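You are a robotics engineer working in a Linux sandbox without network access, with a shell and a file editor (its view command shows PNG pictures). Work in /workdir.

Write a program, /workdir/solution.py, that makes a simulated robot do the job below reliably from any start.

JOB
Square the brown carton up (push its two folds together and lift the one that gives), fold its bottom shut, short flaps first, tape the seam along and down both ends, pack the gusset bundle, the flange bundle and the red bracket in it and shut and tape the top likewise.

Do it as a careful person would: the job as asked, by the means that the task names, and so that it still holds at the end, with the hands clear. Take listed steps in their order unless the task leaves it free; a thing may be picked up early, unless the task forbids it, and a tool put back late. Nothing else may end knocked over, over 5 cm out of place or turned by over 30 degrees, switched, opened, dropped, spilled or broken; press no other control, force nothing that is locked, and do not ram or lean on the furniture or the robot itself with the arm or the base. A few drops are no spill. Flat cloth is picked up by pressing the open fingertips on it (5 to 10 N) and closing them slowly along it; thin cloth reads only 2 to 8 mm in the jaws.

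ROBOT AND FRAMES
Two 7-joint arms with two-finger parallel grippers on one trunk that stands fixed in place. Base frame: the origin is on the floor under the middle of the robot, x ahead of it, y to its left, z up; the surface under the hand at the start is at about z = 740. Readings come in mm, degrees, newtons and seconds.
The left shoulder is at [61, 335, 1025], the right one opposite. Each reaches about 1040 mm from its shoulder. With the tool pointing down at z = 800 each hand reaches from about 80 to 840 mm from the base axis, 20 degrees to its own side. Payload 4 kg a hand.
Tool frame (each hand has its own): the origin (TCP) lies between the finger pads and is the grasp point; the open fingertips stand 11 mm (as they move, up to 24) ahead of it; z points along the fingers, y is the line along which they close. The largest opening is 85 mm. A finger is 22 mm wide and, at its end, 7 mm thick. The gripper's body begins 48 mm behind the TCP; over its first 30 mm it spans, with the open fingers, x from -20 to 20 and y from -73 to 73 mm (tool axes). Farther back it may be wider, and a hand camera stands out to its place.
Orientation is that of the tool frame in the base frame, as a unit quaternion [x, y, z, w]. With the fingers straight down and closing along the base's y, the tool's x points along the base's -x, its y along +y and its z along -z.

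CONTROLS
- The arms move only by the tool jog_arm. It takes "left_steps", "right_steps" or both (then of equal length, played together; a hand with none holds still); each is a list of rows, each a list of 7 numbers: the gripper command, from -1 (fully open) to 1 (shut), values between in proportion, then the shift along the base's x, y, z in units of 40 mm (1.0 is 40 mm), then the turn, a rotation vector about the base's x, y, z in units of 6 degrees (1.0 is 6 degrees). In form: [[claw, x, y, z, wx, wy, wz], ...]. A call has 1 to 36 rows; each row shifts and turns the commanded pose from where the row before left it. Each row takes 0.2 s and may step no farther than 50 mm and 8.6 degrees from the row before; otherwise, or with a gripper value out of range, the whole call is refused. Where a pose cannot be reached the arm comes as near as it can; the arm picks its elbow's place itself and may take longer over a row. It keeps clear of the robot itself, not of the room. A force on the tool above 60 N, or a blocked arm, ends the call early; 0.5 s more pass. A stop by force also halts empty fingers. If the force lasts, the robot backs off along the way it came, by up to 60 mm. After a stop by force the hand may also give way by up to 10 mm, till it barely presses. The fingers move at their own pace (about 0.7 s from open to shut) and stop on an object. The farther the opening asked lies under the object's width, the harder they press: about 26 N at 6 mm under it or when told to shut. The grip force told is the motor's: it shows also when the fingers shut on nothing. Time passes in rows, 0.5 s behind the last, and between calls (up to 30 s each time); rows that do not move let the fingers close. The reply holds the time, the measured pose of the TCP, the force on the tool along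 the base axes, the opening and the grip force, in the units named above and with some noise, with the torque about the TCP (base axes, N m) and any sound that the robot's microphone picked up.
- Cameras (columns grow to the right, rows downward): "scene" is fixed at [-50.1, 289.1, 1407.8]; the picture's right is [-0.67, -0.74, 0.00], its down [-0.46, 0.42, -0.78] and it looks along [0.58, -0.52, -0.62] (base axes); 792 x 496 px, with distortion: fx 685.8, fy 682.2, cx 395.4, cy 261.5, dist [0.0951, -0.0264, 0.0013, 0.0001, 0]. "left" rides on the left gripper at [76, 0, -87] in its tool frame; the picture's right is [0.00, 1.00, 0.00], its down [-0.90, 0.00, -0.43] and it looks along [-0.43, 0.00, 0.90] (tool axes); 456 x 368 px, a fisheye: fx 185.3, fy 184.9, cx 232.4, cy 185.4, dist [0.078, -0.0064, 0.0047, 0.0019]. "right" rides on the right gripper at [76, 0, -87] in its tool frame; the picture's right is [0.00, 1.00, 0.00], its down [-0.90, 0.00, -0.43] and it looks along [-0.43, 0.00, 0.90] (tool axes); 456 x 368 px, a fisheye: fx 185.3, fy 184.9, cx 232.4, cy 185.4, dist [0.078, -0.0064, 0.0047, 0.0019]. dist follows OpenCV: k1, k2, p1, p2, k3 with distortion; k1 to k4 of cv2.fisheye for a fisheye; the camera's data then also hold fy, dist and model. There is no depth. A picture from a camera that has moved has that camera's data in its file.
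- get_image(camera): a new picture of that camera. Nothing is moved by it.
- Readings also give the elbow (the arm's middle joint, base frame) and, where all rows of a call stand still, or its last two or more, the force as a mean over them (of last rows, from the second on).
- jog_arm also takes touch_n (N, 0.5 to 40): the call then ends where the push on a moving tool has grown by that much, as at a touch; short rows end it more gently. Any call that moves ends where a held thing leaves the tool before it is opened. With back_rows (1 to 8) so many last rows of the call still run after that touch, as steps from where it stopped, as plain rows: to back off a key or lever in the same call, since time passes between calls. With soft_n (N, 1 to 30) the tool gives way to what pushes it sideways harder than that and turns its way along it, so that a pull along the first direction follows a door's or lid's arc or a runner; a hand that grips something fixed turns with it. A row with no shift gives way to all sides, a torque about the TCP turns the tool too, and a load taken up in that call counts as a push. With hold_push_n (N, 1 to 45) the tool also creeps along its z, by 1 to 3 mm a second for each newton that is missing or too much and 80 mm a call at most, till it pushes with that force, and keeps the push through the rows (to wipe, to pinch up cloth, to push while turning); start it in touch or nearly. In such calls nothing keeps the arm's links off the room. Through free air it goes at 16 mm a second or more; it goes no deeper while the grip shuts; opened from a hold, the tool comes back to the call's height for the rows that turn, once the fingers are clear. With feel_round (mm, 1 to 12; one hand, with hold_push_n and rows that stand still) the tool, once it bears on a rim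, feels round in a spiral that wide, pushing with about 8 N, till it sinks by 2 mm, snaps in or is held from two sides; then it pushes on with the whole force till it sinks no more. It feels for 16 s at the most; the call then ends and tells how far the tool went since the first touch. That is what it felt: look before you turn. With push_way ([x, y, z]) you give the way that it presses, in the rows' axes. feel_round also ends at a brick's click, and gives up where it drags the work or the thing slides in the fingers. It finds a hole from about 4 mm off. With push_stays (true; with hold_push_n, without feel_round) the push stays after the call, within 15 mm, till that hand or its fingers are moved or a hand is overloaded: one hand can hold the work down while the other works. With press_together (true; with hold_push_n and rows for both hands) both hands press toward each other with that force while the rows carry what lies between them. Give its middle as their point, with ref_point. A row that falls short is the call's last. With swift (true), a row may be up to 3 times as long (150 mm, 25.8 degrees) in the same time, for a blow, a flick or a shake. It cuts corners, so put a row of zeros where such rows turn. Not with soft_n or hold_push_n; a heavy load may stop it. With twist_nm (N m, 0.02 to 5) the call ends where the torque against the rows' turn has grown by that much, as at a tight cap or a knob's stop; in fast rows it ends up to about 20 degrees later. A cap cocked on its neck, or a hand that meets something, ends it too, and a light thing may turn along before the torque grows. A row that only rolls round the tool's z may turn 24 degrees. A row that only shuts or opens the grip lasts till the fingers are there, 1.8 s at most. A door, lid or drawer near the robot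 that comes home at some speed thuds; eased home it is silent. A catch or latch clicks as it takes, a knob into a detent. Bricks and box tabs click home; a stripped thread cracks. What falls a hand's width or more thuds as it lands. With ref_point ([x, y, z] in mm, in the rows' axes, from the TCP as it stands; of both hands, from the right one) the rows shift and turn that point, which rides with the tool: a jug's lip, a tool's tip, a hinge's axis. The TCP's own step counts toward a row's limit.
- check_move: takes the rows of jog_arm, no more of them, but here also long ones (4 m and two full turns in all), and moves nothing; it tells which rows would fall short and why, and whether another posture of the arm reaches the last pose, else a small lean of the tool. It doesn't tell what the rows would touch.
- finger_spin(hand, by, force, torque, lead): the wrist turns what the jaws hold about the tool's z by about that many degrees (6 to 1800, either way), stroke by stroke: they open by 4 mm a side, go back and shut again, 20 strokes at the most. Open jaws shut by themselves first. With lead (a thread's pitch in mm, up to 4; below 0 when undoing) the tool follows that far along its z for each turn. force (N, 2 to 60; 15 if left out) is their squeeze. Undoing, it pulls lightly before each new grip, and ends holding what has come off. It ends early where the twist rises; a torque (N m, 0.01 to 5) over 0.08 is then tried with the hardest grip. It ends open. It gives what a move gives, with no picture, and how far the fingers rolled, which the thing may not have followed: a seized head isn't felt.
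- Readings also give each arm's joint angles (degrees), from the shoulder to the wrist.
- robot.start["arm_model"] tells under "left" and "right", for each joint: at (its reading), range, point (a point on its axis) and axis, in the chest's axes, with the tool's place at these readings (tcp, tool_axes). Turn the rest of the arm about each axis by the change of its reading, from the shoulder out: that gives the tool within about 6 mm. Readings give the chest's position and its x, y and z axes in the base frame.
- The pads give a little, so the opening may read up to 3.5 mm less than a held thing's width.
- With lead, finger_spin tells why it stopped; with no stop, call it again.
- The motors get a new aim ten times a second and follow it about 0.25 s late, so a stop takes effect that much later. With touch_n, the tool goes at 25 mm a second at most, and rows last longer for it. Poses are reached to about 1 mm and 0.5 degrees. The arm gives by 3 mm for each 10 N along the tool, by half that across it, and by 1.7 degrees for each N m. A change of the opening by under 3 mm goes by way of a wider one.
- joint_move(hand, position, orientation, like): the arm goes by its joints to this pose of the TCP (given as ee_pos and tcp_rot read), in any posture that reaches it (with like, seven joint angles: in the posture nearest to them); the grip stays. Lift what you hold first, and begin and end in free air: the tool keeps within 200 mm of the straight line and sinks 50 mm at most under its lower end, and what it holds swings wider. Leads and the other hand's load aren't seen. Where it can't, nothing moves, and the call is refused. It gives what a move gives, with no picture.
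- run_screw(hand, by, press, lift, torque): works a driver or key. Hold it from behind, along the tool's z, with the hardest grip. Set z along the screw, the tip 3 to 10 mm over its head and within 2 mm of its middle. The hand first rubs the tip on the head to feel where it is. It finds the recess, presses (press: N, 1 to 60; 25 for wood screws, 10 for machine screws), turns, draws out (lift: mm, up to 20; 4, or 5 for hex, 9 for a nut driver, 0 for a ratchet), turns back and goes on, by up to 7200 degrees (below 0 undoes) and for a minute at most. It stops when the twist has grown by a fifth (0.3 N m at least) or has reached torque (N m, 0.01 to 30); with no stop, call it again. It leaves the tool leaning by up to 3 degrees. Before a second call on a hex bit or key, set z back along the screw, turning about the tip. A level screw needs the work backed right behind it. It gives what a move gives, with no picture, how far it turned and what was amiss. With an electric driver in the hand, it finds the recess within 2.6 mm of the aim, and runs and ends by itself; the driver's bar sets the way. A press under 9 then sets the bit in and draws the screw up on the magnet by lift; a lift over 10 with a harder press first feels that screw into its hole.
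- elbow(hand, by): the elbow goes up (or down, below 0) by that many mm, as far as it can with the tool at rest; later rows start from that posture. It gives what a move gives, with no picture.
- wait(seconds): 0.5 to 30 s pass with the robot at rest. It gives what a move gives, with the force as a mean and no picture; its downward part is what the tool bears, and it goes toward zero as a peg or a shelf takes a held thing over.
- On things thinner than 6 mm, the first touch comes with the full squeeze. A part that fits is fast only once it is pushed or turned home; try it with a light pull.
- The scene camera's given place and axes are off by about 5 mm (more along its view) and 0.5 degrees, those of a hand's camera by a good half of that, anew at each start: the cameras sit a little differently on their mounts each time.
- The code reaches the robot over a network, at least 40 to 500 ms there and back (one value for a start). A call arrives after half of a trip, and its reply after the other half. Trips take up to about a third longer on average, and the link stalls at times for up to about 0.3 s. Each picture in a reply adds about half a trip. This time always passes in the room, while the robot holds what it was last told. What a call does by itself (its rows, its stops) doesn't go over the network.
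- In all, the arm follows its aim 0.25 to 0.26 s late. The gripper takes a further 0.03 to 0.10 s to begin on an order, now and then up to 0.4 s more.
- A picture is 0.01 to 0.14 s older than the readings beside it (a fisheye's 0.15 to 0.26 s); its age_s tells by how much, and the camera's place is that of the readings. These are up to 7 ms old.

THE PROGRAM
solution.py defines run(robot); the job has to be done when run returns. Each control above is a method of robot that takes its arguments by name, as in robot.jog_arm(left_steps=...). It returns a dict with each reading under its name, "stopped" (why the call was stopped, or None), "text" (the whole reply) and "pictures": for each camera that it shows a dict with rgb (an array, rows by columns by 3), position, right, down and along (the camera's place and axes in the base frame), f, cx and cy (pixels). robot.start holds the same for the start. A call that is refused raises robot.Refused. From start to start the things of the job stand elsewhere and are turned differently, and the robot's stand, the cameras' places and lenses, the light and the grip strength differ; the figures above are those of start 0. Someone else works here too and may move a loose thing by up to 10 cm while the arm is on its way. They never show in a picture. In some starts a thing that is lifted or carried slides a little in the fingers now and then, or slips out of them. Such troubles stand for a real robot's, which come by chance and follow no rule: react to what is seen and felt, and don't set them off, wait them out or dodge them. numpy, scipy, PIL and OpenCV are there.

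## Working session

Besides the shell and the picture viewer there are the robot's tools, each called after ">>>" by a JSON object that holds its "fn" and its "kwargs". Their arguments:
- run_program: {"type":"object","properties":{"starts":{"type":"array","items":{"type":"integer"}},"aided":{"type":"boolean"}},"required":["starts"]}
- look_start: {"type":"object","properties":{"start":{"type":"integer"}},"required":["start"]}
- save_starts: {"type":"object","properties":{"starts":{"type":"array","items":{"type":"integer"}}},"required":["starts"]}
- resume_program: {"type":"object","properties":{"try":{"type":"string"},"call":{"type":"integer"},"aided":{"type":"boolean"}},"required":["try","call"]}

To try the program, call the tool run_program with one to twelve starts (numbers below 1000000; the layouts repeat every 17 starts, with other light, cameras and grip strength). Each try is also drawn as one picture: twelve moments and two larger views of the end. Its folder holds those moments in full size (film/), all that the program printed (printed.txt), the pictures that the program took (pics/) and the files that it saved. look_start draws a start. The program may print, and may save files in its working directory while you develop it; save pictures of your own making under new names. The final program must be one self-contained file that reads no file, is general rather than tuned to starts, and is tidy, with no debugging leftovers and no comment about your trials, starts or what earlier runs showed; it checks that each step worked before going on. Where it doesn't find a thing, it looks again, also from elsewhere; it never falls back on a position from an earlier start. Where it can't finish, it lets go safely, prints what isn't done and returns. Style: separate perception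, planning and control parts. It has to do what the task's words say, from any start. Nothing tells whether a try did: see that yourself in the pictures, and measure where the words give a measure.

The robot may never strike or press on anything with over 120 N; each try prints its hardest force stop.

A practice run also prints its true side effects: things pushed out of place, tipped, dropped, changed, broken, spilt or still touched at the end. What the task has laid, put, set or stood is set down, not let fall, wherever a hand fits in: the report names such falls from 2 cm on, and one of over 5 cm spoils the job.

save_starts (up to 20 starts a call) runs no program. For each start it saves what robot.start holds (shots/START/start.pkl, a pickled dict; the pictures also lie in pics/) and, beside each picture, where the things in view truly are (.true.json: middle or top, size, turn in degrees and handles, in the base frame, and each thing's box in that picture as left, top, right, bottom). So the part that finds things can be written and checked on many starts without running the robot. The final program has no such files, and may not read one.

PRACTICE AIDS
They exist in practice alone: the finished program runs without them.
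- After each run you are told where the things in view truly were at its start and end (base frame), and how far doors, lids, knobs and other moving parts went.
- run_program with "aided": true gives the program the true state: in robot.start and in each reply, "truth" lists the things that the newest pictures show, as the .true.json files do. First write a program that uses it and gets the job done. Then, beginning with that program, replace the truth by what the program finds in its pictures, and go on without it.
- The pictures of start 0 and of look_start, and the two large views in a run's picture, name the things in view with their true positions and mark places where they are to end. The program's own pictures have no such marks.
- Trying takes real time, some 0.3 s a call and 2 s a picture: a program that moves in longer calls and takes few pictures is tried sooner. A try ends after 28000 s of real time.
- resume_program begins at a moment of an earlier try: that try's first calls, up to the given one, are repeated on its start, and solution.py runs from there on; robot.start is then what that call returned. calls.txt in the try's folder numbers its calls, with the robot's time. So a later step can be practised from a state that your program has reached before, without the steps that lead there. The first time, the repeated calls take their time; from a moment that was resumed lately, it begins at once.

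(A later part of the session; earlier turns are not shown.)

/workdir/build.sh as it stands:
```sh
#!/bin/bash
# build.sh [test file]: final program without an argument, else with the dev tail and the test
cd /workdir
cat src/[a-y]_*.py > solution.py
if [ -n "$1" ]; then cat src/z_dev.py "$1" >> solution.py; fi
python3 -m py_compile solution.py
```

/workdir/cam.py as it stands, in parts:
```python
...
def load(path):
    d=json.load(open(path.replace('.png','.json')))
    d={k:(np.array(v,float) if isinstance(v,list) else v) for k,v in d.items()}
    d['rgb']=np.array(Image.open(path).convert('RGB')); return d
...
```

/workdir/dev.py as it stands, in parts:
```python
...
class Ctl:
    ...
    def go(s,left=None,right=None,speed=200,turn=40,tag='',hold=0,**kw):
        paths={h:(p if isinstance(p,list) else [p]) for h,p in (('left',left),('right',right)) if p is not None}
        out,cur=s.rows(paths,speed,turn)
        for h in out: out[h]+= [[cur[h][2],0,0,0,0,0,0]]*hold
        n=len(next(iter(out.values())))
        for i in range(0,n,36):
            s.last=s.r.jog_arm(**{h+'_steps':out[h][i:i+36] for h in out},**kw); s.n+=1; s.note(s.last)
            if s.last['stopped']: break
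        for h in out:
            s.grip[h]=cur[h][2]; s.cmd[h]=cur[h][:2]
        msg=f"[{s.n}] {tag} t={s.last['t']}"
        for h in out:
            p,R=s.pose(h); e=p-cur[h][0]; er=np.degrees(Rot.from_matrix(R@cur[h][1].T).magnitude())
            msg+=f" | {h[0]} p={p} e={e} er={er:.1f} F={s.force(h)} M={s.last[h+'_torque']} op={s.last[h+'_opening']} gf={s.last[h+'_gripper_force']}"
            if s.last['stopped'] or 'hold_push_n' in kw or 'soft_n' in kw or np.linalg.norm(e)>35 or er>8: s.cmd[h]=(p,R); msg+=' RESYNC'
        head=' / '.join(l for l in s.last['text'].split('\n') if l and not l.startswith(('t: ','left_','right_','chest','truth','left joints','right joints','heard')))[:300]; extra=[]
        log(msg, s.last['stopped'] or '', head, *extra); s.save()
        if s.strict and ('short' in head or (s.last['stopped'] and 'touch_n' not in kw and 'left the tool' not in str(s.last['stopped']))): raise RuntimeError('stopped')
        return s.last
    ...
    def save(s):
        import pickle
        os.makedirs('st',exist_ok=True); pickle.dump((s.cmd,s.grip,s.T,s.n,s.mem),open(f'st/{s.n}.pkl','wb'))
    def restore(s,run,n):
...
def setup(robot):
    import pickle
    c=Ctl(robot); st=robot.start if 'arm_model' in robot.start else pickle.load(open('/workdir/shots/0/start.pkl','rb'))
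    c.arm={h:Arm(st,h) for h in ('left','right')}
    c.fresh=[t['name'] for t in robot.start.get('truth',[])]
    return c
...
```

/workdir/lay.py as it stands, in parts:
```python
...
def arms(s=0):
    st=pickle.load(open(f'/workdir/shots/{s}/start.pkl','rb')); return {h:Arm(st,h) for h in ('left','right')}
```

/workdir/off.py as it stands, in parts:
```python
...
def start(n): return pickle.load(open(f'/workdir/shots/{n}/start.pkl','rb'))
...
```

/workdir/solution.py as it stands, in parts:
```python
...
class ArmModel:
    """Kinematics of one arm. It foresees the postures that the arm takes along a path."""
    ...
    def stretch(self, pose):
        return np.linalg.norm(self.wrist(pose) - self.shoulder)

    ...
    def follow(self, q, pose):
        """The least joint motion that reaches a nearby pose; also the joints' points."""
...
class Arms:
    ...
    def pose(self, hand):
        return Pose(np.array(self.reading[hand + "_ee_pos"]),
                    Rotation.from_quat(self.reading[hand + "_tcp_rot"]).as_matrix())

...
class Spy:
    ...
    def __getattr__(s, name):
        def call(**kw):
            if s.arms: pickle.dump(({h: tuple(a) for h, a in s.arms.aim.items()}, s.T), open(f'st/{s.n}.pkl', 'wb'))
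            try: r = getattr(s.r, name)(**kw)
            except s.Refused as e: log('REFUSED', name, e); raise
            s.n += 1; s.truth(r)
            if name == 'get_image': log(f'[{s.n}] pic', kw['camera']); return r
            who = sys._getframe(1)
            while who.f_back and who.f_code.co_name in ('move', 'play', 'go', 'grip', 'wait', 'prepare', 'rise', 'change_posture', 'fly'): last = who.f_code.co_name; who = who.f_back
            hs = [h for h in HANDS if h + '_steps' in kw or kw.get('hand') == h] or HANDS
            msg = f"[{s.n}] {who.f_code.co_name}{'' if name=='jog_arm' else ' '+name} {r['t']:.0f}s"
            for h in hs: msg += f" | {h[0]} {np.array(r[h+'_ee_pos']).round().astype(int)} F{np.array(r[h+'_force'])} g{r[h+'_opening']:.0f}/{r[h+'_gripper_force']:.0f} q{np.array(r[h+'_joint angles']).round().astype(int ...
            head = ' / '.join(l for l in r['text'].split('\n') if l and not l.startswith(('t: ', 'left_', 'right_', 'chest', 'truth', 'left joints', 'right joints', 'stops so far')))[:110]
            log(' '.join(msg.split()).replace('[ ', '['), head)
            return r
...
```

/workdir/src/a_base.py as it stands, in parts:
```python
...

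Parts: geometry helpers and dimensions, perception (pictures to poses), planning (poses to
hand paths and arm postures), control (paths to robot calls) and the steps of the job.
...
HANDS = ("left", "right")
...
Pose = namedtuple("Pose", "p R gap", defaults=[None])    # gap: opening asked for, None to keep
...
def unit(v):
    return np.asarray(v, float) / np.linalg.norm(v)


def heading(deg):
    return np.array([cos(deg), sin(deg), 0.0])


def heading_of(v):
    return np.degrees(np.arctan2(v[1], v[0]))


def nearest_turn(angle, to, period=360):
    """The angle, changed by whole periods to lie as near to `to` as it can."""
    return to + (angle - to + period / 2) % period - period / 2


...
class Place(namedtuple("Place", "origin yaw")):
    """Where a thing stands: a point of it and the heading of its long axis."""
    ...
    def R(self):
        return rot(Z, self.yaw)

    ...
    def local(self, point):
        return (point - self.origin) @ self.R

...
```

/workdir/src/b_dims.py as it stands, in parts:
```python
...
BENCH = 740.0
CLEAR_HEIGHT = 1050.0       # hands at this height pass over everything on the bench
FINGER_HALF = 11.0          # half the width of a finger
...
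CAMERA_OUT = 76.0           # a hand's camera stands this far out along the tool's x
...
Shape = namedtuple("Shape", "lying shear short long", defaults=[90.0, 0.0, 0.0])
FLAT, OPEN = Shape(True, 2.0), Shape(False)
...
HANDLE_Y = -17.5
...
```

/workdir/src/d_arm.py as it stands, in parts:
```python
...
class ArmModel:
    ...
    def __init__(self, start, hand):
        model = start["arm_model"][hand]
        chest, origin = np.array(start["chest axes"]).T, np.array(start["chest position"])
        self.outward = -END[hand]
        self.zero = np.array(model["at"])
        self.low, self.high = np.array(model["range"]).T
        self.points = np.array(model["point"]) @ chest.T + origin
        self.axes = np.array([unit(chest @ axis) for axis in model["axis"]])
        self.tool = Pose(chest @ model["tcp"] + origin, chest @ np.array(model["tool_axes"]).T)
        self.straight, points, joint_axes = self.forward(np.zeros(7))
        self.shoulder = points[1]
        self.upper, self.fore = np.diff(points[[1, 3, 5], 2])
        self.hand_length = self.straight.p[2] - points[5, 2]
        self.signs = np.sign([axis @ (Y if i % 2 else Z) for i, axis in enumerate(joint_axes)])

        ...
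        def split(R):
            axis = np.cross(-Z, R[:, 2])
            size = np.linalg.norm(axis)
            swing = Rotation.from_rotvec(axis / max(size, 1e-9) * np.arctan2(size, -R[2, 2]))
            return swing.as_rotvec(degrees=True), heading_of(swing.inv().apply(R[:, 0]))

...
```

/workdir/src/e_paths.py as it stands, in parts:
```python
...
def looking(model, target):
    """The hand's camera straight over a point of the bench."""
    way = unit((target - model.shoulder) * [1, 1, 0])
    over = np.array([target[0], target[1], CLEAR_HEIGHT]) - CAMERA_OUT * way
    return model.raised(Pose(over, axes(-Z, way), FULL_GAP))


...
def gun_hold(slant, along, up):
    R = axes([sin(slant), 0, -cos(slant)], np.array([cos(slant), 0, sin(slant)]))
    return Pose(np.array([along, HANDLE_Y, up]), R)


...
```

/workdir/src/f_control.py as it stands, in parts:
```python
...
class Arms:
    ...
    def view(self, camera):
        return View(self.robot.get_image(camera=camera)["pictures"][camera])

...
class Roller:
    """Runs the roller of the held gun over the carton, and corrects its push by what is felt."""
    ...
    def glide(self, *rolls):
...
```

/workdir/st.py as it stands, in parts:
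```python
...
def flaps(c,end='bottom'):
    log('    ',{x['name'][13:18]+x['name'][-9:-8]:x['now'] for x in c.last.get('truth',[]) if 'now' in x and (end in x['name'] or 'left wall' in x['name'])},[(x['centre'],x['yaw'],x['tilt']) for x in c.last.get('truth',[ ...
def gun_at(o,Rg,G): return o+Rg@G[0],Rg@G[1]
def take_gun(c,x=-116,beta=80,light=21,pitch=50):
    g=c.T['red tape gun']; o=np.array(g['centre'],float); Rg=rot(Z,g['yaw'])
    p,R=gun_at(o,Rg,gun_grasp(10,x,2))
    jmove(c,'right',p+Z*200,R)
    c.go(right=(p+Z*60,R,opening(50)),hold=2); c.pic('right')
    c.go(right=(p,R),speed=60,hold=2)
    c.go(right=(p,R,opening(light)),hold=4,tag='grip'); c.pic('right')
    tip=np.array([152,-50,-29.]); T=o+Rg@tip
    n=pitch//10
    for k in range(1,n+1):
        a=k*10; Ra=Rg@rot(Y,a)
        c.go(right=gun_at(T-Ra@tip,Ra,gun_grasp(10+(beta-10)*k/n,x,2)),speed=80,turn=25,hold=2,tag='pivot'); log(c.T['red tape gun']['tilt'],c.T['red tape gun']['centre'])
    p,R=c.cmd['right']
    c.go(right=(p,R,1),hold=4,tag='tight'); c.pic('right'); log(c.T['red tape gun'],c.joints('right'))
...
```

```bash
cd /workdir; cat > src/z_dev.py <<'EOF'


# ======================================= DEV ==================================================
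import pickle, os, glob, sys, traceback, time
np.set_printoptions(precision=1, suppress=True, linewidth=200)
_LOG = open('log.txt', 'a')
def log(*a): print(*a, file=_LOG, flush=True)
_print = print
def print(*a): _print(*a); log('PRINT', *a)
class Spy:
    def __init__(s, robot, n=0):
        s.r = robot; s.Refused = robot.Refused; s.start = dict(robot.start); s.n = n; s.T = {}; s.job = None; s.fresh = []; s.tag = ''
        if 'arm_model' not in s.start: s.start['arm_model'] = pickle.load(open('/workdir/shots/0/start.pkl', 'rb'))['arm_model']
        s.truth(s.start); os.makedirs('st', exist_ok=True); os.makedirs('ds', exist_ok=True)
    def truth(s, r):
        if r.get('truth'): s.fresh = []
        for t in r.get('truth') or []: k = t['name'].replace('brown carton ', ''); s.T[k] = t; s.fresh.append(k)
    def save(s):
        j = s.job
        if j: pickle.dump(({h: tuple(a) for h, a in j.arms.aim.items()}, s.T, {k: (type(v).__name__, tuple(v)) if isinstance(v, tuple) else ('', v) for k, v in vars(j).items() if k not in ('arms', 'eyes')}), open(f'st/{s.n}.pkl', 'wb'))
    def __getattr__(s, name):
        def call(**kw):
            s.save()
            try: r = getattr(s.r, name)(**kw)
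            except s.Refused as e: log('REFUSED', name, e); raise
            s.n += 1; s.truth(r)
            names = []; f = sys._getframe(1)
            while f:
                if hasattr(Job, f.f_code.co_name) or f.f_code.co_name == 'press': names.append(f.f_code.co_name)
                f = f.f_back
            s.tag = '<'.join(names[:2])
            if name == 'get_image':
                pic = dict(r['pictures'][kw['camera']]); rgb = pic.pop('rgb'); cv2.imwrite(f'ds/{s.n}.png', np.ascontiguousarray(rgb[..., ::-1])); j = s.job
                pickle.dump(dict(pic=pic, camera=kw['camera'], tag='<'.join(names), truth={k: s.T[k] for k in s.fresh}, reading={k: v for k, v in r.items() if k.startswith(('left_', 'right_'))},
                                 carton=j and tuple(j.carton), shape=j and tuple(j.shape)), open(f'ds/{s.n}.pkl', 'wb'))
                return r
            hs = [h for h in HANDS if h + '_steps' in kw or kw.get('hand') == h] or HANDS
            msg = f"[{s.n}] {s.tag}{'' if name=='jog_arm' else ' '+name} {r['t']:.0f}s"
            for h in hs: msg += f" | {h[0]} {np.array(r[h+'_ee_pos']).round().astype(int)} F{np.array(r[h+'_force'])} g{r[h+'_opening']:.0f}/{r[h+'_gripper_force']:.0f} q{np.array(r[h+'_joint angles']).round().astype(int)}"
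            head = ' / '.join(l for l in r['text'].split('\n') if l and not l.startswith(('t: ', 'left_', 'right_', 'chest', 'truth', 'left joints', 'right joints', 'stops so far')))[:130]
            log(' '.join(msg.split()).replace('[ ', '['), ('!! ' + head) if head else '')
            return r
        return call
def true_carton(T, guess):
    """(Place, Shape) from whatever parts of the carton the truth lists."""
    P = lambda k, f='centre': np.array(T[k][f], float)
    shear = next((v for v in (T.get('left wall', {}).get('now'), T.get('right wall', {}).get('now'), 180 - T['back wall']['now'] if 'back wall' in T else None) if v is not None), None)
    if 'brown carton' not in T: return None
    b = T['brown carton']; yaw = nearest_turn(b['yaw'], guess.yaw, 180)
    if b['tilt'] < 45: return Place(np.array([*b['centre'][:2], BENCH]), yaw), Shape(True, 2.0 if shear is None else shear)
    z = b['centre'][2]; end = 'bottom' if z > 830 else 'top'
    if 'left wall' in T and 'right wall' in T:
        o = (P('left wall') + P('right wall')) / 2; y2 = nearest_turn(heading_of(P('right wall') - P('left wall')), yaw, 180); yaw = np.clip(y2, yaw - .5, yaw + .5)
    else: o = P('brown carton') + heading(yaw + 90) * 77 * (1 if end == 'bottom' else -1)
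    ang = lambda ks: (lambda v: float(np.mean(v)) if v else None)([T[f'{k} {end} flap']['now'] for k in ks if f'{k} {end} flap' in T])
    s, l = ang(('left', 'right')), ang(('front', 'back'))
    return Place(o, yaw), Shape(False, 90.0 if shear is None else shear, 90.0 if s is None else s, 0.0 if l is None else l)
def true_hold(g, hand):
    o = hand.R.T @ (np.array(g['centre']) - hand.p); h = hand.R.T @ (np.array(g['handles'][0]) - hand.p); d = o - h
    b = np.degrees(np.arctan2(d[2], d[0])); p = -gun_hold(b, 0, 0).R @ o
    return b, p
class TrueEyes:
    def __init__(s, spy): s.spy = spy
    def now(s): return {k: s.spy.T[k] for k in s.spy.fresh}
    def carton(s, views, guess, shapes):
        r = true_carton(s.now(), guess)
        if not r: s.spy.get_image(camera='scene'); r = true_carton(s.now(), guess)
        log('   carton', r); return r
    def gun(s, views):
        g = s.now().get('red tape gun'); log('   gun', g and (g['centre'], g['yaw'], g['tilt']))
        return g and Place(np.array(g['centre'], float), g['yaw'])
    def hold(s, view, hand, guess):
        g = s.now().get('red tape gun')
        if not g: log('   no truth for the gun'); return guess
        b, p = true_hold(g, hand); log('   hold', round(b, 1), p)
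        return gun_hold(b, p[0], p[2]) if abs(p[1] - HANDLE_Y) < 10 else None
    def good(s, good, views, guess=None):
        g = s.now().get(good.name); log('   good', g and (g['centre'], g['yaw'], g['tilt']))
        if g: return Place(np.array([*g['centre'][:2], g['foot_top_z'][0]], float), nearest_turn(g['yaw'], guess.yaw, 180) if guess else g['yaw'])
    def packed(s, good, views, carton):
        g = s.now().get(good.name); log('   packed', g and (carton.local(np.array(g['centre'])), g['tilt']))
        return g and np.all(np.abs(carton.local(np.array(g['centre']))) < [110, 75, 50])
_Job = Job
def drive(robot, true=True, src=None, n=0, first=0, last=99):
    """Run steps first..last, optionally resuming from call n of run src."""
    spy = Spy(robot, n); job = _Job(spy); spy.job = job
    if true: job.eyes = TrueEyes(spy)
    if src:
        aim, T, state = pickle.load(open(glob.glob(f'/workdir/runs/{src}/st/{n}.pkl')[0], 'rb'))
        job.arms.aim = {h: Pose(*a) for h, a in aim.items()}; spy.T = {**T, **spy.T}
        for k, (t, v) in state.items(): setattr(job, k, globals()[t](*v) if t else v)
    steps = job.steps()
    def wrap(i, name, step):
        def go():
            log(f'=== step {i} {name} from call {spy.n}')
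            try: step()
            except Trouble: raise
            except Exception: log(traceback.format_exc()); raise
        return name, go
    job.steps = lambda: [wrap(i, *s) for i, s in enumerate(steps) if first <= i <= last]
    class J(_Job):
        def __new__(cls, robot): return job
    globals()['Job'] = J
    try: _run(spy)
    finally: spy.save(); globals()['Job'] = _Job
_run = run
EOF
cat > t.py <<'EOF'
def run(robot): drive(robot)
EOF
./build.sh t.py
```

```text
(no output)
```

>>> {"fn": "run_program", "kwargs": {"starts": [1], "aided": true}}

```text
start 1: the program crashed; ended at 0 s after 0 calls; force stops 0; side effects: none; picture: runs/053_start1/film.png
truly, at the start (base frame, mm): brown carton middle [365.0, -205.0, 742.0], turned -97.0 degrees; gusset bundle middle [311.0, 7.0, 754.0], turned -89.0 degrees; brown carton inside top [324.0, -200.0, 818.0], turned -97.0 degrees; flange bundle middle [406.0, 8.0, 757.0], turned -89.0 degrees; red bracket middle [501.0, 9.0, 763.0], turned -89.0 degrees; green goods tray middle [406.0, 8.0, 745.0], turned -89.0 degrees; red tape gun middle [452.0, -542.0, 769.0], turned -12.0 degrees; brown carton left wall middle [369.0, -170.0, 748.0], turned to 2.0 degrees (shut 90.0, open 0.0); brown carton back top flap middle [434.0, -363.0, 751.0], turned to 0.0 degrees (shut 90.0, open 0.0); brown carton left bottom flap middle [288.0, -160.0, 748.0], turned to 0.0 degrees (shut 90.0, open 0.0); brown carton left top flap middle [451.0, -179.0, 748.0], turned to 0.0 degrees (shut 90.0, open 0.0); brown carton back wall middle [348.0, -354.0, 751.0], turned to 178.0 degrees (shut 90.0, open 0.0); brown carton front bottom flap middle [280.0, -195.0, 742.0], turned to 0.0 degrees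 (shut 90.0, open 0.0); brown carton front top flap middle [451.0, -214.0, 742.0], turned to 0.0 degrees (shut 90.0, open 0.0); brown carton right bottom flap middle [262.0, -379.0, 744.0], turned to -0.0 degrees (shut 90.0, open 0.0); brown carton back bottom flap middle [263.0, -344.0, 751.0], turned to 0.0 degrees (shut 90.0, open 0.0)
truly, at the end (base frame, mm): brown carton middle [365.0, -205.0, 742.0], turned -97.0 degrees; gusset bundle middle [311.0, 7.0, 754.0], turned -89.0 degrees; brown carton inside top [324.0, -200.0, 818.0], turned -97.0 degrees; flange bundle middle [406.0, 8.0, 757.0], turned -89.0 degrees; red bracket middle [501.0, 9.0, 763.0], turned -89.0 degrees; green goods tray middle [406.0, 8.0, 745.0], turned -89.0 degrees; red tape gun middle [452.0, -542.0, 769.0], turned -12.0 degrees; brown carton left wall middle [369.0, -170.0, 748.0], turned to 2.0 degrees (shut 90.0, open 0.0); brown carton back top flap middle [434.0, -363.0, 751.0], turned to 0.0 degrees (shut 90.0, open 0.0); brown carton left bottom flap middle [288.0, -160.0, 748.0], turned to 0.0 degrees (shut 90.0, open 0.0); brown carton left top flap middle [451.0, -179.0, 748.0], turned to 0.0 degrees (shut 90.0, open 0.0); brown carton back wall middle [348.0, -354.0, 751.0], turned to 178.0 degrees (shut 90.0, open 0.0); brown carton front bottom flap middle [280.0, -195.0, 742.0], turned to 0.0 degrees (shut 90.0, open 0.0); brown carton front top flap middle [451.0, -214.0, 742.0], turned to 0.0 degrees (shut 90.0, open 0.0); brown carton right bottom flap middle [262.0, -379.0, 744.0], turned to -0.0 degrees (shut 90.0, open 0.0); brown carton back bottom flap middle [263.0, -344.0, 751.0], turned to 0.0 degrees (shut 90.0, open 0.0)
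truly, parts that move: brown carton left wall turns from 90 (shut) to 0 (open) degrees: 2 at the start, 2 to 2 on the way, 2 at the end; brown carton back top flap turns from 90 (shut) to 0 (open) degrees: 0 at the start, 0 to 0 on the way, 0 at the end; brown carton left bottom flap turns from 90 (shut) to 0 (open) degrees: 0 at the start, 0 to 0 on the way, 0 at the end; brown carton left top flap turns from 90 (shut) to 0 (open) degrees: 0 at the start, 0 to 0 on the way, 0 at the end; brown carton back wall turns from 90 (shut) to 0 (open) degrees: 178 at the start, 178 to 178 on the way, 178 at the end; brown carton front bottom flap turns from 90 (shut) to 0 (open) degrees: 0 at the start, 0 to 0 on the way, 0 at the end; brown carton front top flap turns from 90 (shut) to 0 (open) degrees: 0 at the start, 0 to 0 on the way, 0 at the end; brown carton right bottom flap turns from 90 (shut) to 0 (open) degrees: -0 at the start, -0 to -0 on the way, -0 at the end
Traceback (most recent call last):
  File "solution.py", line 1192, in drive
    try: _run(spy)
         ~~~~^^^^^
  File "solution.py", line 1079, in run
    step()
    ~~~~^^
  File "solution.py", line 1183, in go
    log(f'=== step {i} {name} from call {spy.n}')
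    ~~~^^^^^^^^^^^^^^^^^^^^^^^^^^^^^^^^^^^^^^^^^^
  File "solution.py", line 1095, in log
    def log(*a): print(*a, file=_LOG, flush=True)
                 ~~~~~^^^^^^^^^^^^^^^^^^^^^^^^^^^
TypeError: print() got an unexpected keyword argument 'file'

During handling of the above exception, another exception occurred:

Traceback (most recent call last):
  File "solution.py", line 1195, in run
    def run(robot): drive(robot)
                    ~~~~~^^^^^^^
  File "solution.py", line 1193, in drive
    finally: spy.save(); globals()['Job'] = _Job
             ~~~~~~~~^^
  File "solution.py", line 1108, in save
    if j: pickle.dump(({h: tuple(a) for h, a in j.arms.aim.items()}, s.T, {k: (type(v).__name__, tuple(v)) if isinstance(v, tuple) else ('', v) for k, v in vars(j).items() if k not in ('arms', 'eyes')}), open(f'st/{s.n}.pkl', 'wb'))
          ~~~~~~~~~~~^^^^^^^^^^^^^^^^^^^^^^^^^^^^^^^^^^^^^^^^^^^^^^^^^^^^^^^^^^^^^^^^^^^^^^^^^^^^^^^^^^^^^^^^^^^^^^^^^^^^^^^^^^^^^^^^^^^^^^^^^^^^^^^^^^^^^^^^^^^^^^^^^^^^^^^^^^^^^^^^^^^^^^^^^^^^^^^^^^^^^^^^^^^^^^^^^^^^^^^^^^^^^^^^^^^
AttributeError: Can't get local object 'drive.<locals>.<lambda>'
```

```bash
cd /workdir; cat > sm.sh <<'EOF'
#!/bin/bash
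# sm.sh run-prefix...: steps, stops and prints only
for r in "$@"; do for d in /workdir/runs/${r}*; do echo "## $(basename $d)"; grep -E "^===|!!|PRINT|REFUSED|Error|File" $d/log.txt | grep -v "heard: rip$" | sed -E 's/ q\[[^]]*\]//g' | cut -c1-${W:-210}; done; done
EOF
chmod +x sm.sh; ./sm.sh 053
```

```text
## 053_start1
```

```bash
cd /workdir; sed -i 's/^def log(\*a): print(\*a, file=_LOG, flush=True)$/def log(*a): _LOG.write(" ".join(map(str, a)) + "\\n"); _LOG.flush()/; s/if k not in (.arms., .eyes.)}/if k not in ("arms", "eyes", "steps")}/' src/z_dev.py
cat > fake.py <<'EOF'
"""Kinematic smoke test of the job's code paths: python3 fake.py START"""
import sys,os,pickle,json,glob
os.makedirs('/tmp/fake',exist_ok=True); os.chdir('/tmp/fake'); open('log.txt','w')
exec(open('/workdir/solution.py').read())
N=int(sys.argv[1]); S=pickle.load(open(f'/workdir/shots/{N}/start.pkl','rb'))
T={}
for f in glob.glob(f'/workdir/shots/{N}/pics/*.true.json'):
    for t in (lambda d:d if isinstance(d,list) else d['things'])(json.load(open(f))): T[t['name']]=t
class Fake:
    class Refused(Exception): pass
    def __init__(s):
        s.start=S; s.M={h:ArmModel(S,h) for h in HANDS}; s.q={h:np.array(S[h+'_joint angles']) for h in HANDS}; s.t=0; s.g={h:85 for h in HANDS}
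        s.p={h:Pose(np.array(S[h+'_ee_pos']),Rotation.from_quat(S[h+'_tcp_rot']).as_matrix()) for h in HANDS}
    def reply(s,text=''):
        r=dict(t=s.t,stopped=None,text=text,heard='rip snap')
        for h in HANDS: r.update({h+'_ee_pos':s.p[h].p,h+'_tcp_rot':Rotation.from_matrix(s.p[h].R).as_quat(),h+'_force':[0,0,20.],h+'_opening':48,h+'_gripper_force':20,h+'_joint angles':s.q[h]})
        return r
    def jog_arm(s,touch_n=None,**kw):
        msg=set()
        for k,rows in kw.items():
            h=k[:-6]; m=s.M[h]; assert 1<=len(rows)<=36
            for r in rows:
                assert abs(r[0])<=1 and np.linalg.norm(r[1:4])*40<=50 and np.linalg.norm(r[4:])*6<=8.6,r
                s.p[h]=Pose(s.p[h].p+np.array(r[1:4])*40,Rotation.from_rotvec(np.array(r[4:])*6,True).as_matrix()@s.p[h].R); s.q[h],_=m.follow(s.q[h],s.p[h])
                room=np.minimum(s.q[h]-m.low,m.high-s.q[h])
                if room.min()<2: msg.add(f'{h} J{room.argmin()+1} limit')
                if m.stretch(s.p[h])>728: msg.add(f'{h} stretched')
        s.t+=.2*len(rows)+.5; return s.reply(' '.join(msg))
    def joint_move(s,hand,position,orientation,like):
        s.p[hand]=Pose(np.array(position),Rotation.from_quat(orientation).as_matrix()); s.q[hand]=np.array(like); s.t+=10; return s.reply('jm')
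    def wait(s,seconds): s.t+=seconds; return s.reply()
    def get_image(s,camera): return dict(s.reply(),pictures={camera:dict(S['pictures'][camera])})
class TrueEyes:
    def __init__(s,spy): s.first=True
    def carton(s,views,guess,shapes):
        if s.first: s.first=False; b=T['brown carton']; return Place(np.array([*b['centre'][:2],740.]),b['yaw']),FLAT
        return guess,shapes[0]
    def gun(s,views,guess=None): g=T['red tape gun']; return Place(np.array(g['centre']),g['yaw'])
    def hold(s,view,hand,guess): return guess
    def good(s,good,views,guess=None): g=T[good.name]; return guess or Place(np.array([*g['centre'][:2],745.]),g['yaw'])
    def __getattr__(s,k): return lambda *a,**k: True
Job.check_clamp=lambda *a:None
Roller.press=lambda s,roll:s.glide(roll)
t0=time.time(); drive(Fake()); _print('cpu',round(time.time()-t0))
os.system("grep -E '^===|!!|PRINT' log.txt | sed -E 's/ F\\[[^]]*\\] g[0-9/]*//g' | cut -c1-200; tail -2 log.txt | cut -c1-100")
EOF
./build.sh t.py; python3 fake.py 1
```

```text
=== step 0 square the carton up from call 0
[2] search<find_carton joint_move 11s | r [371 -192 1050] q[-35 17 -74 99 17 77 -18] !! jm
[6] reach_carton<square joint_move 27s | r [330 -490 1050] q[-91 44 -110 103 -139 -94 60] !! jm
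[19] search<find_carton joint_move 64s | r [270 -354 1050] q[-94 33 -126 116 26 86 -44] !! jm
=== step 1 stand it bottom up from call 22
[23] reach_carton<carry joint_move 79s | l [365 -202 1050] q[57 25 20 92 -61 53 -89] !! jm
=== step 2 fold the short bottom flaps from call 40
=== step 3 fold the long bottom flaps from call 53
=== step 4 tape the bottom from call 66
[79] search<take_gun joint_move 234s | r [403 -515 1050] q[-70 20 -57 91 17 78 -17] !! jm
[83] take_gun<tape joint_move 248s | r [365 -541 1050] q[-115 34 -109 111 37 63 -15] !! jm
[141] search<find_carton joint_move 384s | r [340 -240 1050] q[-57 24 -100 106 24 80 -30] !! jm
=== step 5 turn it over from call 144
[157] reach_carton<carry joint_move 418s | r [445 -369 1050] q[-38 37 -8 80 -35 105 -67] !! jm
[172] search<find_carton joint_move 458s | r [369 -221 1050] q[-45 16 -80 101 17 77 -18] !! jm
=== step 6 pack the gusset bundle from call 175
=== step 7 pack the flange bundle from call 194
=== step 8 pack the red bracket from call 214
=== step 9 fold the short top flaps from call 234
=== step 10 fold the long top flaps from call 249
=== step 11 tape the top from call 263
[276] search<take_gun joint_move 681s | r [385 -507 1050] q[-77 19 -64 95 17 78 -18] !! jm
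[280] take_gun<tape joint_move 694s | r [365 -541 1050] q[-115 34 -109 111 37 63 -15] !! jm
[338] search<find_carton joint_move 830s | r [340 -240 1050] q[-57 24 -100 106 24 80 -30] !! jm
PRINT The carton is packed, shut and taped.
[340] search<find_carton 832s | l [400 145 1050] F[0. 0. 20.] g48/20 q[29 11 1 93 0 76 -28] | r [340
PRINT The carton is packed, shut and taped.
The carton is packed, shut and taped.
cpu 13
```

```bash
cd /workdir; sed -i 's/^CLEAR_HEIGHT = 1050.0 /CLEAR_HEIGHT = 1075.0 /' src/b_dims.py; python3 - <<'EOF'
p='/workdir/src/e_paths.py'; s=open(p).read()
s=s.replace('''    """The hand's camera straight over a point of the bench."""
    way = unit((target - model.shoulder) * [1, 1, 0])
    over = np.array([target[0], target[1], CLEAR_HEIGHT]) - CAMERA_OUT * way
''','''    """A point of the bench in the middle of what the fingers leave of the camera's view."""
    way = unit((target - model.shoulder) * [1, 1, 0])
    over = np.array([target[0], target[1], CLEAR_HEIGHT]) - 45 * way
''')
open(p,'w').write(s)
EOF
sed -i '/^CAMERA_OUT/d' src/b_dims.py; ./build.sh t.py
```

```text
(no output)
```

>>> {"fn": "run_program", "kwargs": {"starts": [1,14], "aided": true}}

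```text
start 1: the program ran to its end; ended at 84 s after 37 calls; force stops 0; side effects: none; picture: runs/054_start1/film.png
truly, at the start (base frame, mm): brown carton middle [365.0, -205.0, 742.0], turned -97.0 degrees; gusset bundle middle [311.0, 7.0, 754.0], turned -89.0 degrees; brown carton inside top [324.0, -200.0, 818.0], turned -97.0 degrees; flange bundle middle [406.0, 8.0, 757.0], turned -89.0 degrees; red bracket middle [501.0, 9.0, 763.0], turned -89.0 degrees; green goods tray middle [406.0, 8.0, 745.0], turned -89.0 degrees; red tape gun middle [452.0, -542.0, 769.0], turned -12.0 degrees; brown carton left wall middle [369.0, -170.0, 748.0], turned to 2.0 degrees (shut 90.0, open 0.0); brown carton back top flap middle [434.0, -363.0, 751.0], turned to 0.0 degrees (shut 90.0, open 0.0); brown carton left bottom flap middle [288.0, -160.0, 748.0], turned to 0.0 degrees (shut 90.0, open 0.0); brown carton left top flap middle [451.0, -179.0, 748.0], turned to 0.0 degrees (shut 90.0, open 0.0); brown carton back wall middle [348.0, -354.0, 751.0], turned to 178.0 degrees (shut 90.0, open 0.0); brown carton front bottom flap middle [280.0, -195.0, 742.0], turned to 0.0 degrees (shut 90.0, open 0.0); brown carton front top flap middle [451.0, -214.0, 742.0], turned to 0.0 degrees (shut 90.0, open 0.0); brown carton right bottom flap middle [262.0, -379.0, 744.0], turned to -0.0 degrees (shut 90.0, open 0.0); brown carton back bottom flap middle [263.0, -344.0, 751.0], turned to 0.0 degrees (shut 90.0, open 0.0)
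truly, at the end (base frame, mm): brown carton middle [346.0, -361.0, 742.0], turned -97.0 degrees; gusset bundle middle [311.0, 7.0, 754.0], turned -89.0 degrees; flange bundle middle [406.0, 8.0, 757.0], turned -89.0 degrees; red bracket middle [501.0, 9.0, 763.0], turned -89.0 degrees; brown carton back bottom flap middle [258.0, -375.0, 894.0], turned to 0.0 degrees (shut 90.0, open 0.0); brown carton back wall middle [344.0, -385.0, 894.0], turned to 99.3 degrees (shut 90.0, open 0.0); brown carton back top flap middle [429.0, -395.0, 894.0], turned to 0.0 degrees (shut 90.0, open 0.0); brown carton left bottom flap middle [276.0, -252.0, 818.0], turned to 0.0 degrees (shut 90.0, open 0.0); brown carton right bottom flap middle [250.0, -474.0, 817.0], turned to -0.0 degrees (shut 90.0, open 0.0); brown carton left wall middle [358.0, -262.0, 818.0], turned to 80.7 degrees (shut 90.0, open 0.0); brown carton right wall middle [332.0, -484.0, 817.0], turned to 80.7 degrees (shut 90.0, open 0.0); brown carton left top flap middle [440.0, -272.0, 818.0], turned to 0.0 degrees (shut 90.0, open 0.0); brown carton right top flap middle [414.0, -494.0, 817.0], turned to -0.0 degrees (shut 90.0, open 0.0); brown carton front bottom flap middle [261.0, -351.0, 742.0], turned to 0.1 degrees (shut 90.0, open 0.0); brown carton front top flap middle [432.0, -371.0, 742.0], turned to 0.2 degrees (shut 90.0, open 0.0); green goods tray middle [406.0, 8.0, 745.0], turned -89.0 degrees
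truly, parts that move: brown carton left wall turns from 90 (shut) to 0 (open) degrees: 2 at the start, 2 to 135 on the way, 80.7 at the end; brown carton back top flap turns from 90 (shut) to 0 (open) degrees: 0 at the start, 0 to 0 on the way, 0 at the end; brown carton left bottom flap turns from 90 (shut) to 0 (open) degrees: 0 at the start, 0 to 0 on the way, 0 at the end; brown carton left top flap turns from 90 (shut) to 0 (open) degrees: 0 at the start, 0 to 0 on the way, 0 at the end; brown carton back wall turns from 90 (shut) to 0 (open) degrees: 178 at the start, 45 to 178 on the way, 99.3 at the end; brown carton front bottom flap turns from 90 (shut) to 0 (open) degrees: 0 at the start, 0 to 0.1 on the way, 0.1 at the end; brown carton front top flap turns from 90 (shut) to 0 (open) degrees: 0 at the start, 0 to 0.2 on the way, 0.2 at the end; brown carton right bottom flap turns from 90 (shut) to 0 (open) degrees: -0 at the start, -0 to -0 on the way, -0 at the end
Trying to square the carton up: the right hand cannot get to where it is needed.
Trying to square the carton up: the right hand cannot get to where it is needed.
Trying to square the carton up: the right hand cannot get to where it is needed.
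Not done: square the carton up, stand it bottom up, fold the short bottom flaps, fold the long bottom flaps, tape the bottom, turn it over, pack the gusset bundle, pack the flange bundle, pack the red bracket, fold the short top flaps, fold the long top flaps, tape the top.

start 14: the program ran to its end; ended at 462 s after 183 calls; force stops 0; side effects: pc gun on the floor; picture: runs/054_start14/film.png
truly, at the start (base frame, mm): brown carton middle [488.0, -124.0, 742.0], turned -75.0 degrees; gusset bundle middle [370.0, 203.0, 754.0], turned -87.0 degrees; brown carton inside top [448.0, -134.0, 818.0], turned -75.0 degrees; flange bundle middle [465.0, 207.0, 757.0], turned -87.0 degrees; red bracket middle [560.0, 212.0, 763.0], turned -87.0 degrees; green goods tray middle [465.0, 207.0, 745.0], turned -87.0 degrees; brown carton left wall middle [479.0, -90.0, 748.0], turned to 2.0 degrees (shut 90.0, open 0.0); brown carton back wall middle [527.0, -268.0, 751.0], turned to 178.0 degrees (shut 90.0, open 0.0); brown carton front top flap middle [572.0, -101.0, 742.0], turned to 0.0 degrees (shut 90.0, open 0.0); brown carton left top flap middle [559.0, -68.0, 748.0], turned to 0.0 degrees (shut 90.0, open 0.0); brown carton back top flap middle [611.0, -246.0, 751.0], turned to 0.0 degrees (shut 90.0, open 0.0); brown carton front bottom flap middle [405.0, -146.0, 742.0], turned to 0.0 degrees (shut 90.0, open 0.0); brown carton left bottom flap middle [400.0, -111.0, 748.0], turned to 0.0 degrees (shut 90.0, open 0.0); brown carton back bottom flap middle [444.0, -291.0, 751.0], turned to 0.0 degrees (shut 90.0, open 0.0); carton leaflet middle [836.0, -70.0, 873.0], turned -83.0 degrees; red tape gun middle [482.0, -471.0, 769.0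], turned -6.0 degrees
truly, at the end (base frame, mm): brown carton middle [380.0, -180.0, 864.0], turned -142.0 degrees; gusset bundle middle [370.0, 203.0, 754.0], turned -87.0 degrees; brown carton inside top [427.0, -241.0, 906.0], turned -142.0 degrees; flange bundle middle [465.0, 207.0, 757.0], turned -87.0 degrees; red bracket middle [560.0, 212.0, 763.0], turned -87.0 degrees; brown carton front bottom flap middle [403.0, -211.0, 912.0], turned to 90.7 degrees (shut 90.0, open 0.0); brown carton right bottom flap middle [368.0, -288.0, 904.0], turned to 96.5 degrees (shut 90.0, open 0.0); brown carton left bottom flap middle [484.0, -197.0, 904.0], turned to 96.4 degrees (shut 90.0, open 0.0); brown carton back bottom flap middle [448.0, -274.0, 912.0], turned to 90.5 degrees (shut 90.0, open 0.0); brown carton right wall middle [337.0, -310.0, 864.0], turned to 88.9 degrees (shut 90.0, open 0.0); brown carton back wall middle [472.0, -304.0, 864.0], turned to 91.1 degrees (shut 90.0, open 0.0); brown carton left wall middle [515.0, -174.0, 864.0], turned to 88.9 degrees (shut 90.0, open 0.0); brown carton front top flap middle [379.0, -180.0, 778.0], turned to -1.5 degrees (shut 90.0, open 0.0); brown carton right top flap middle [337.0, -310.0, 782.0], turned to -0.0 degrees (shut 90.0, open 0.0); brown carton back top flap middle [471.0, -303.0, 778.0], turned to 1.5 degrees (shut 90.0, open 0.0); brown carton left top flap middle [515.0, -174.0, 782.0], turned to -0.0 degrees (shut 90.0, open 0.0)
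truly, parts that move: brown carton left wall turns from 90 (shut) to 0 (open) degrees: 2 at the start, 2 to 135 on the way, 88.9 at the end; brown carton back wall turns from 90 (shut) to 0 (open) degrees: 178 at the start, 45 to 178 on the way, 91.1 at the end; brown carton front top flap turns from 90 (shut) to 0 (open) degrees: 0 at the start, -1.5 to 1.3 on the way, -1.5 at the end; brown carton left top flap turns from 90 (shut) to 0 (open) degrees: 0 at the start, 0 to 0 on the way, -0 at the end; brown carton back top flap turns from 90 (shut) to 0 (open) degrees: 0 at the start, -0.4 to 1.9 on the way, 1.5 at the end; brown carton front bottom flap turns from 90 (shut) to 0 (open) degrees: 0 at the start, 0 to 90.7 on the way, 90.7 at the end; brown carton left bottom flap turns from 90 (shut) to 0 (open) degrees: 0 at the start, 0 to 159.7 on the way, 96.4 at the end; brown carton back bottom flap turns from 90 (shut) to 0 (open) degrees: 0 at the start, 0 to 90.7 on the way, 90.5 at the end
Trying to tape the bottom: the carton is not between the hands.
Trying to tape the bottom: the carton is not between the hands.
Trying to tape the bottom: the roller does not bear on the carton.
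Not done: tape the bottom, turn it over, pack the gusset bundle, pack the flange bundle, pack the red bracket, fold the short top flaps, fold the long top flaps, tape the top.
```

```bash
cd /workdir; ./sm.sh 054 055
```

```text
## 054_start1
=== step 0 square the carton up from call 0
REFUSED joint_move it found no way there; nothing moved
[20] search<find_carton 71s | l [400 136 1075] F[0.2 -0.1 -0.4] g85/0 | r [300 -360 1074] F[0. -0.1 -0.2] g85/0 !! right hand out of reach, approached as far as the arm can: row 14 (row 14: joint 5, 7 at its en
[21] search<find_carton 72s | l [400 140 1075] F[-1. 0. -0.3] g85/0 | r [301 -361 1074] F[0.2 -1.1 0.4] g85/0 !! right hand out of reach, approached as far as the arm can: row 1 (row 1: joint 5, 7 at its end (1
[22] search<find_carton 73s | l [399 142 1075] F[0.2 0.4 -0.7] g85/0 | r [300 -362 1074] F[-0.9 -0.6 -0.1] g85/0 !! right hand out of reach, approached as far as the arm can: row 1 (row 1: joint 5, 7 at its end
[23] search<find_carton 74s | l [399 144 1075] F[0.1 -0.7 0.3] g85/0 | r [300 -362 1074] F[-0.4 0.4 -0.3] g85/0 !! right hand out of reach, approached as far as the arm can: row 1 (row 1: joint 5, 7 at its end 
[24] search<find_carton 75s | l [400 144 1075] F[1. 0.1 0.4] g85/0 | r [300 -363 1074] F[0. 0.2 -0.2] g85/0 !! right hand out of reach, approached as far as the arm can: row 1 (row 1: joint 5, 7 at its end (1 i
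PRINT Trying to square the carton up: the right hand cannot get to where it is needed.
=== step 0 square the carton up from call 24
REFUSED joint_move it found no way there; nothing moved
[25] search<find_carton 76s | l [400 146 1075] F[-0.3 -0.7 0.2] g85/0 | r [300 -363 1074] F[0.5 0. -0.5] g85/0 !! right hand out of reach, approached as far as the arm can: row 1 (row 1: joint 5, 7 at its end (
[26] search<find_carton 77s | l [400 145 1076] F[-0.7 0.2 0.5] g85/0 | r [300 -364 1074] F[-0.7 0.1 -0.3] g85/0 !! right hand out of reach, approached as far as the arm can: row 1 (row 1: joint 5, 7 at its end 
[27] search<find_carton 78s | l [400 145 1075] F[0.1 1. -0.2] g85/0 | r [300 -364 1074] F[0.3 -1. -0.2] g85/0 !! right hand out of reach, approached as far as the arm can: row 1 (row 1: joint 5, 7 at its end (1
[28] search<find_carton 79s | l [400 145 1075] F[-0.7 -0.7 1. ] g85/0 | r [300 -365 1074] F[-0.4 0.3 -0.1] g85/0 !! right hand out of reach, approached as far as the arm can: row 1 (row 1: joint 5, 7 at its end
[29] search<find_carton 80s | l [400 145 1074] F[0. 0.1 1.1] g85/0 | r [301 -366 1074] F[-0.1 0.1 0.3] g85/0 !! right hand out of reach, approached as far as the arm can: row 1 (row 1: joint 5, 7 at its end (1 
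PRINT Trying to square the carton up: the right hand cannot get to where it is needed.
=== step 0 square the carton up from call 29
REFUSED joint_move it found no way there; nothing moved
[30] search<find_carton 81s | l [401 146 1075] F[-0.3 -0.6 0.2] g85/0 | r [300 -367 1074] F[-0.1 0.3 0.1] g85/0 !! right hand out of reach, approached as far as the arm can: row 1 (row 1: joint 5, 7 at its end 
[31] search<find_carton 82s | l [400 145 1074] F[0. 1. -0.1] g85/0 | r [301 -367 1074] F[1.2 0.2 0. ] g85/0 !! right hand out of reach, approached as far as the arm can: row 1 (row 1: joint 5, 7 at its end (1 i
[32] search<find_carton 82s | l [400 145 1076] F[0.2 0.2 -0.3] g85/0 | r [301 -367 1074] F[0.9 -0.5 -0.3] g85/0 !! right hand out of reach, approached as far as the arm can: row 1 (row 1: joint 5, 7 at its end 
[33] search<find_carton 83s | l [401 144 1074] F[0.5 0.1 -0.6] g85/0 | r [300 -368 1074] F[0.9 0.7 -0.5] g85/0 !! right hand out of reach, approached as far as the arm can: row 1 (row 1: joint 5, 7 at its end (
[34] search<find_carton 84s | l [400 145 1076] F[-0.9 -0.1 0.5] g85/0 | r [300 -368 1074] F[0. -0.2 -0.2] g85/0 !! right hand out of reach, approached as far as the arm can: row 1 (row 1: joint 5, 7 at its end 
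PRINT Trying to square the carton up: the right hand cannot get to where it is needed.
PRINT Not done: square the carton up, stand it bottom up, fold the short bottom flaps, fold the long bottom flaps, tape the bottom, turn it over, pack the gusset bundle, pack the flange bundle, pack the red bra
## 054_start14
=== step 0 square the carton up from call 0
=== step 1 stand it bottom up from call 22
[34] carry<stand_up 96s | l [440 -58 863] F[0.9 1.2 1. ] g55/0 | r [439 -332 863] F[0.3 -0.8 0. ] g54/0 !! stopped in row 3 (right hand): the held thing left the tool; the commanded pose is now the measured one
=== step 2 fold the short bottom flaps from call 42
=== step 3 fold the long bottom flaps from call 56
=== step 4 tape the bottom from call 69
PRINT Trying to tape the bottom: the carton is not between the hands.
=== step 4 tape the bottom from call 77
[78] reach_carton<slide_to joint_move 237s | l [448 -45 1075] F[-0.3 0.7 0.2] g55/0 !! heard: thud
REFUSED joint_move it found no way there; nothing moved
PRINT Trying to tape the bottom: the carton is not between the hands.
=== step 4 tape the bottom from call 94
[95] reach_carton<slide_to joint_move 278s | l [384 -112 1075] F[-0.2 -0.2 0.8] g55/0 !! heard: thud
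[164] leave_top<lay_tape 424s | l [292 -127 992] F[0. -0.6 -0.2] g85/0 !! heard: snap
[174] put_gun_back<tape 444s | r [442 -306 1096] F[0.5 0.2 -0.5] g0/15 !! stopped in row 6 (right hand): the held thing left the tool; the commanded pose is now the measured one
[175] put_gun_back<tape 446s | r [484 -493 1037] F[0.5 0.5 0.1] g0/15 !! heard: thud
PRINT Trying to tape the bottom: the roller does not bear on the carton.
PRINT Not done: tape the bottom, turn it over, pack the gusset bundle, pack the flange bundle, pack the red bracket, fold the short top flaps, fold the long top flaps, tape the top.
## 055*grep: /workdir/runs/055*/log.txt: No such file or directory
```

```bash
cd /workdir; for d in runs/054_start1 runs/054_start14; do echo $d; stat -c '%y %n' $d/solution.py $d/st/0.pkl $d/st/20.pkl $d/film.png | cut -c12-19,36-; done; for n in 40 60 80 100 120 140 160 180; do echo -n "$(stat -c '%y' runs/054_start14/st/$n.pkl | cut -c12-19) "; grep -E "^$n " runs/054_start14/calls.txt; done; sed -n '/step 4 tape the bottom from call 69/,/step 4 tape the bottom from call 94/p' runs/054_start14/log.txt | cut -c1-250
```

```text
runs/054_start1
15:49:22 runs/054_start1/solution.py
15:49:23 runs/054_start1/st/0.pkl
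15:52:13 runs/054_start1/st/20.pkl
00:00:00 runs/054_start1/film.png
runs/054_start14
15:49:27 runs/054_start14/solution.py
15:49:28 runs/054_start14/st/0.pkl
15:52:02 runs/054_start14/st/20.pkl
00:00:00 runs/054_start14/film.png
15:53:32 40 116.0 s jog_arm
15:55:31 60 174.8 s get_image
15:57:41 80 239.7 s jog_arm
15:58:59 100 281.7 s get_image
16:00:27 120 331.1 s joint_move
16:01:57 140 374.9 s jog_arm
16:03:32 160 414.4 s jog_arm
16:05:05 180 457.9 s jog_arm
=== step 4 tape the bottom from call 69
[70] reach_carton<slide_to 222s | l [448 -44 1075] F[0.1 -0.5 0.4] g55/0 q[28 26 -30 72 17 74 -145] | r [452 -346 1074] F[-0.5 0.8 -0.3] g55/0 q[-36 25 -46 78 10 93 -101] 
[71] reach_carton<slide_to 224s | l [447 -43 999] F[0.5 0.5 -0.3] g55/0 q[27 28 -28 83 19 62 -148] | r [452 -348 1000] F[-0.9 -0.4 -0.7] g55/0 q[-36 29 -46 88 13 81 -102] 
   carton (Place(origin=array([ 450., -196.,  864.]), yaw=np.float64(-90.51155586658705)), Shape(lying=False, shear=88.2, short=97.19999999999999, long=53.5))
[74] reach_carton<slide_to 225s | l [446 -45 998] F[-0.4 0.6 -0.4] g55/0 q[28 28 -28 83 19 62 -148] | r [453 -349 999] F[1.1 -0.4 0.2] g55/0 q[-36 29 -46 88 13 81 -102] 
[75] descend<slide_to 230s | l [445 -53 903] F[0.1 -0.2 0.1] g55/0 q[31 35 -25 91 24 48 -154] | r [452 -343 903] F[-0.2 0.3 0. ] g55/0 q[-34 35 -42 98 17 66 -105] 
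[76] slide_to<tape 232s | l [447 -72 902] F[0. 2.5 0.1] g56/0 q[32 37 -26 88 25 50 -156] | r [452 -325 904] F[0.2 -3. -0.8] g55/0 q[-31 35 -42 98 17 65 -107] 
PRINT Trying to tape the bottom: the carton is not between the hands.
[77] back_off 234s | l [446 -71 1074] F[0.2 2. -0.8] g55/0 q[31 29 -29 68 19 76 -148] | r [450 -324 1074] F[0.8 -2.6 -0.7] g55/0 q[-34 25 -47 79 10 92 -104] 
=== step 4 tape the bottom from call 77
[78] reach_carton<slide_to joint_move 237s | l [448 -45 1075] F[-0.3 0.7 0.2] g55/0 q[58 24 19 73 -6 73 -128] !! heard: thud
[79] reach_carton<slide_to 238s | l [448 -44 1074] F[0.4 0.9 0.6] g55/0 q[58 24 19 73 -6 73 -128] | r [452 -351 1075] F[0.8 -0.1 -0.8] g55/0 q[-36 25 -46 78 10 93 -100] 
[80] reach_carton<slide_to 240s | l [448 -43 998] F[-0.2 0.4 -0.3] g55/0 q[58 26 19 84 -7 60 -128] | r [451 -351 998] F[-0.1 -1.3 0.1] g55/0 q[-37 29 -46 88 13 81 -101] 
   carton (Place(origin=array([ 477.5, -231.5,  864. ]), yaw=np.float64(-52.97676878752662)), Shape(lying=False, shear=87.4, short=96.4, long=52.9))
[83] search<find_carton 241s | l [447 -43 1075] F[0.5 -0.4 -0.8] g55/0 q[58 23 19 74 -6 73 -129] | r [451 -350 1072] F[-0.3 -0.3 0.1] g55/0 q[-37 26 -47 79 11 93 -100] 
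[84] search<find_carton 244s | l [401 147 1075] F[-0.1 -0.6 -0.1] g85/0 q[34 10 8 90 -1 80 -26] | r [407 -214 1075] F[0.5 0.1 -0.3] g85/0 q[-37 25 -81 91 25 85 -26] 
[85] search<find_carton 246s | l [401 147 1075] F[-0.4 0.7 0.8] g85/0 q[34 10 8 90 -1 80 -26] | r [407 -213 1075] F[0.8 0.2 0.8] g85/0 q[-37 25 -81 91 25 85 -27] 
   carton (Place(origin=array([ 476.5, -228.7,  864. ]), yaw=np.float64(-53.0)), Shape(lying=False, shear=87.4, short=96.4, long=52.9))
REFUSED joint_move it found no way there; nothing moved
[87] reach_carton<slide_to 254s | l [383 -111 1075] F[0.3 0.1 -0.3] g55/0 q[41 33 -36 63 30 87 161] | r [570 -350 1074] F[0.5 -0.3 -0.5] g55/0 q[-18 44 -47 47 29 110 -69] 
[88] reach_carton<slide_to 255s | l [383 -109 998] F[0.1 0.4 -0.2] g55/0 q[40 35 -35 74 31 75 156] | r [572 -347 999] F[0.5 -0.4 0.3] g55/0 q[-21 46 -47 59 30 98 -72] 
   carton (Place(origin=array([ 477.5, -231.5,  864. ]), yaw=np.float64(-52.97676878752662)), Shape(lying=False, shear=87.4, short=96.4, long=52.9))
[91] reach_carton<slide_to 257s | l [384 -112 998] F[0.2 -0.4 0.6] g55/0 q[40 35 -35 74 31 75 156] | r [572 -351 998] F[-0.8 -0.5 0.6] g55/0 q[-21 46 -47 59 30 98 -72] 
[92] descend<slide_to 262s | l [388 -118 903] F[0.8 0.7 0.8] g55/0 q[42 41 -31 82 35 63 151] | r [567 -344 904] F[-0.1 -0.8 0.2] g55/0 q[-22 50 -46 71 32 84 -76] 
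[93] slide_to<tape 264s | l [398 -132 903] F[-1.3 2.7 1.5] g56/0 q[43 43 -31 77 35 65 152] | r [555 -330 904] F[1.2 -2.3 0.5] g55/0 q[-22 49 -46 74 31 82 -78] 
PRINT Trying to tape the bottom: the carton is not between the hands.
[94] back_off 265s | l [399 -135 1073] F[-4.7 5.7 -1.1] g55/0 q[44 38 -34 54 30 91 163] | r [557 -332 1074] F[4.3 -6. -0.3] g55/0 q[-18 42 -48 52 28 108 -72] 
=== step 4 tape the bottom from call 94
```

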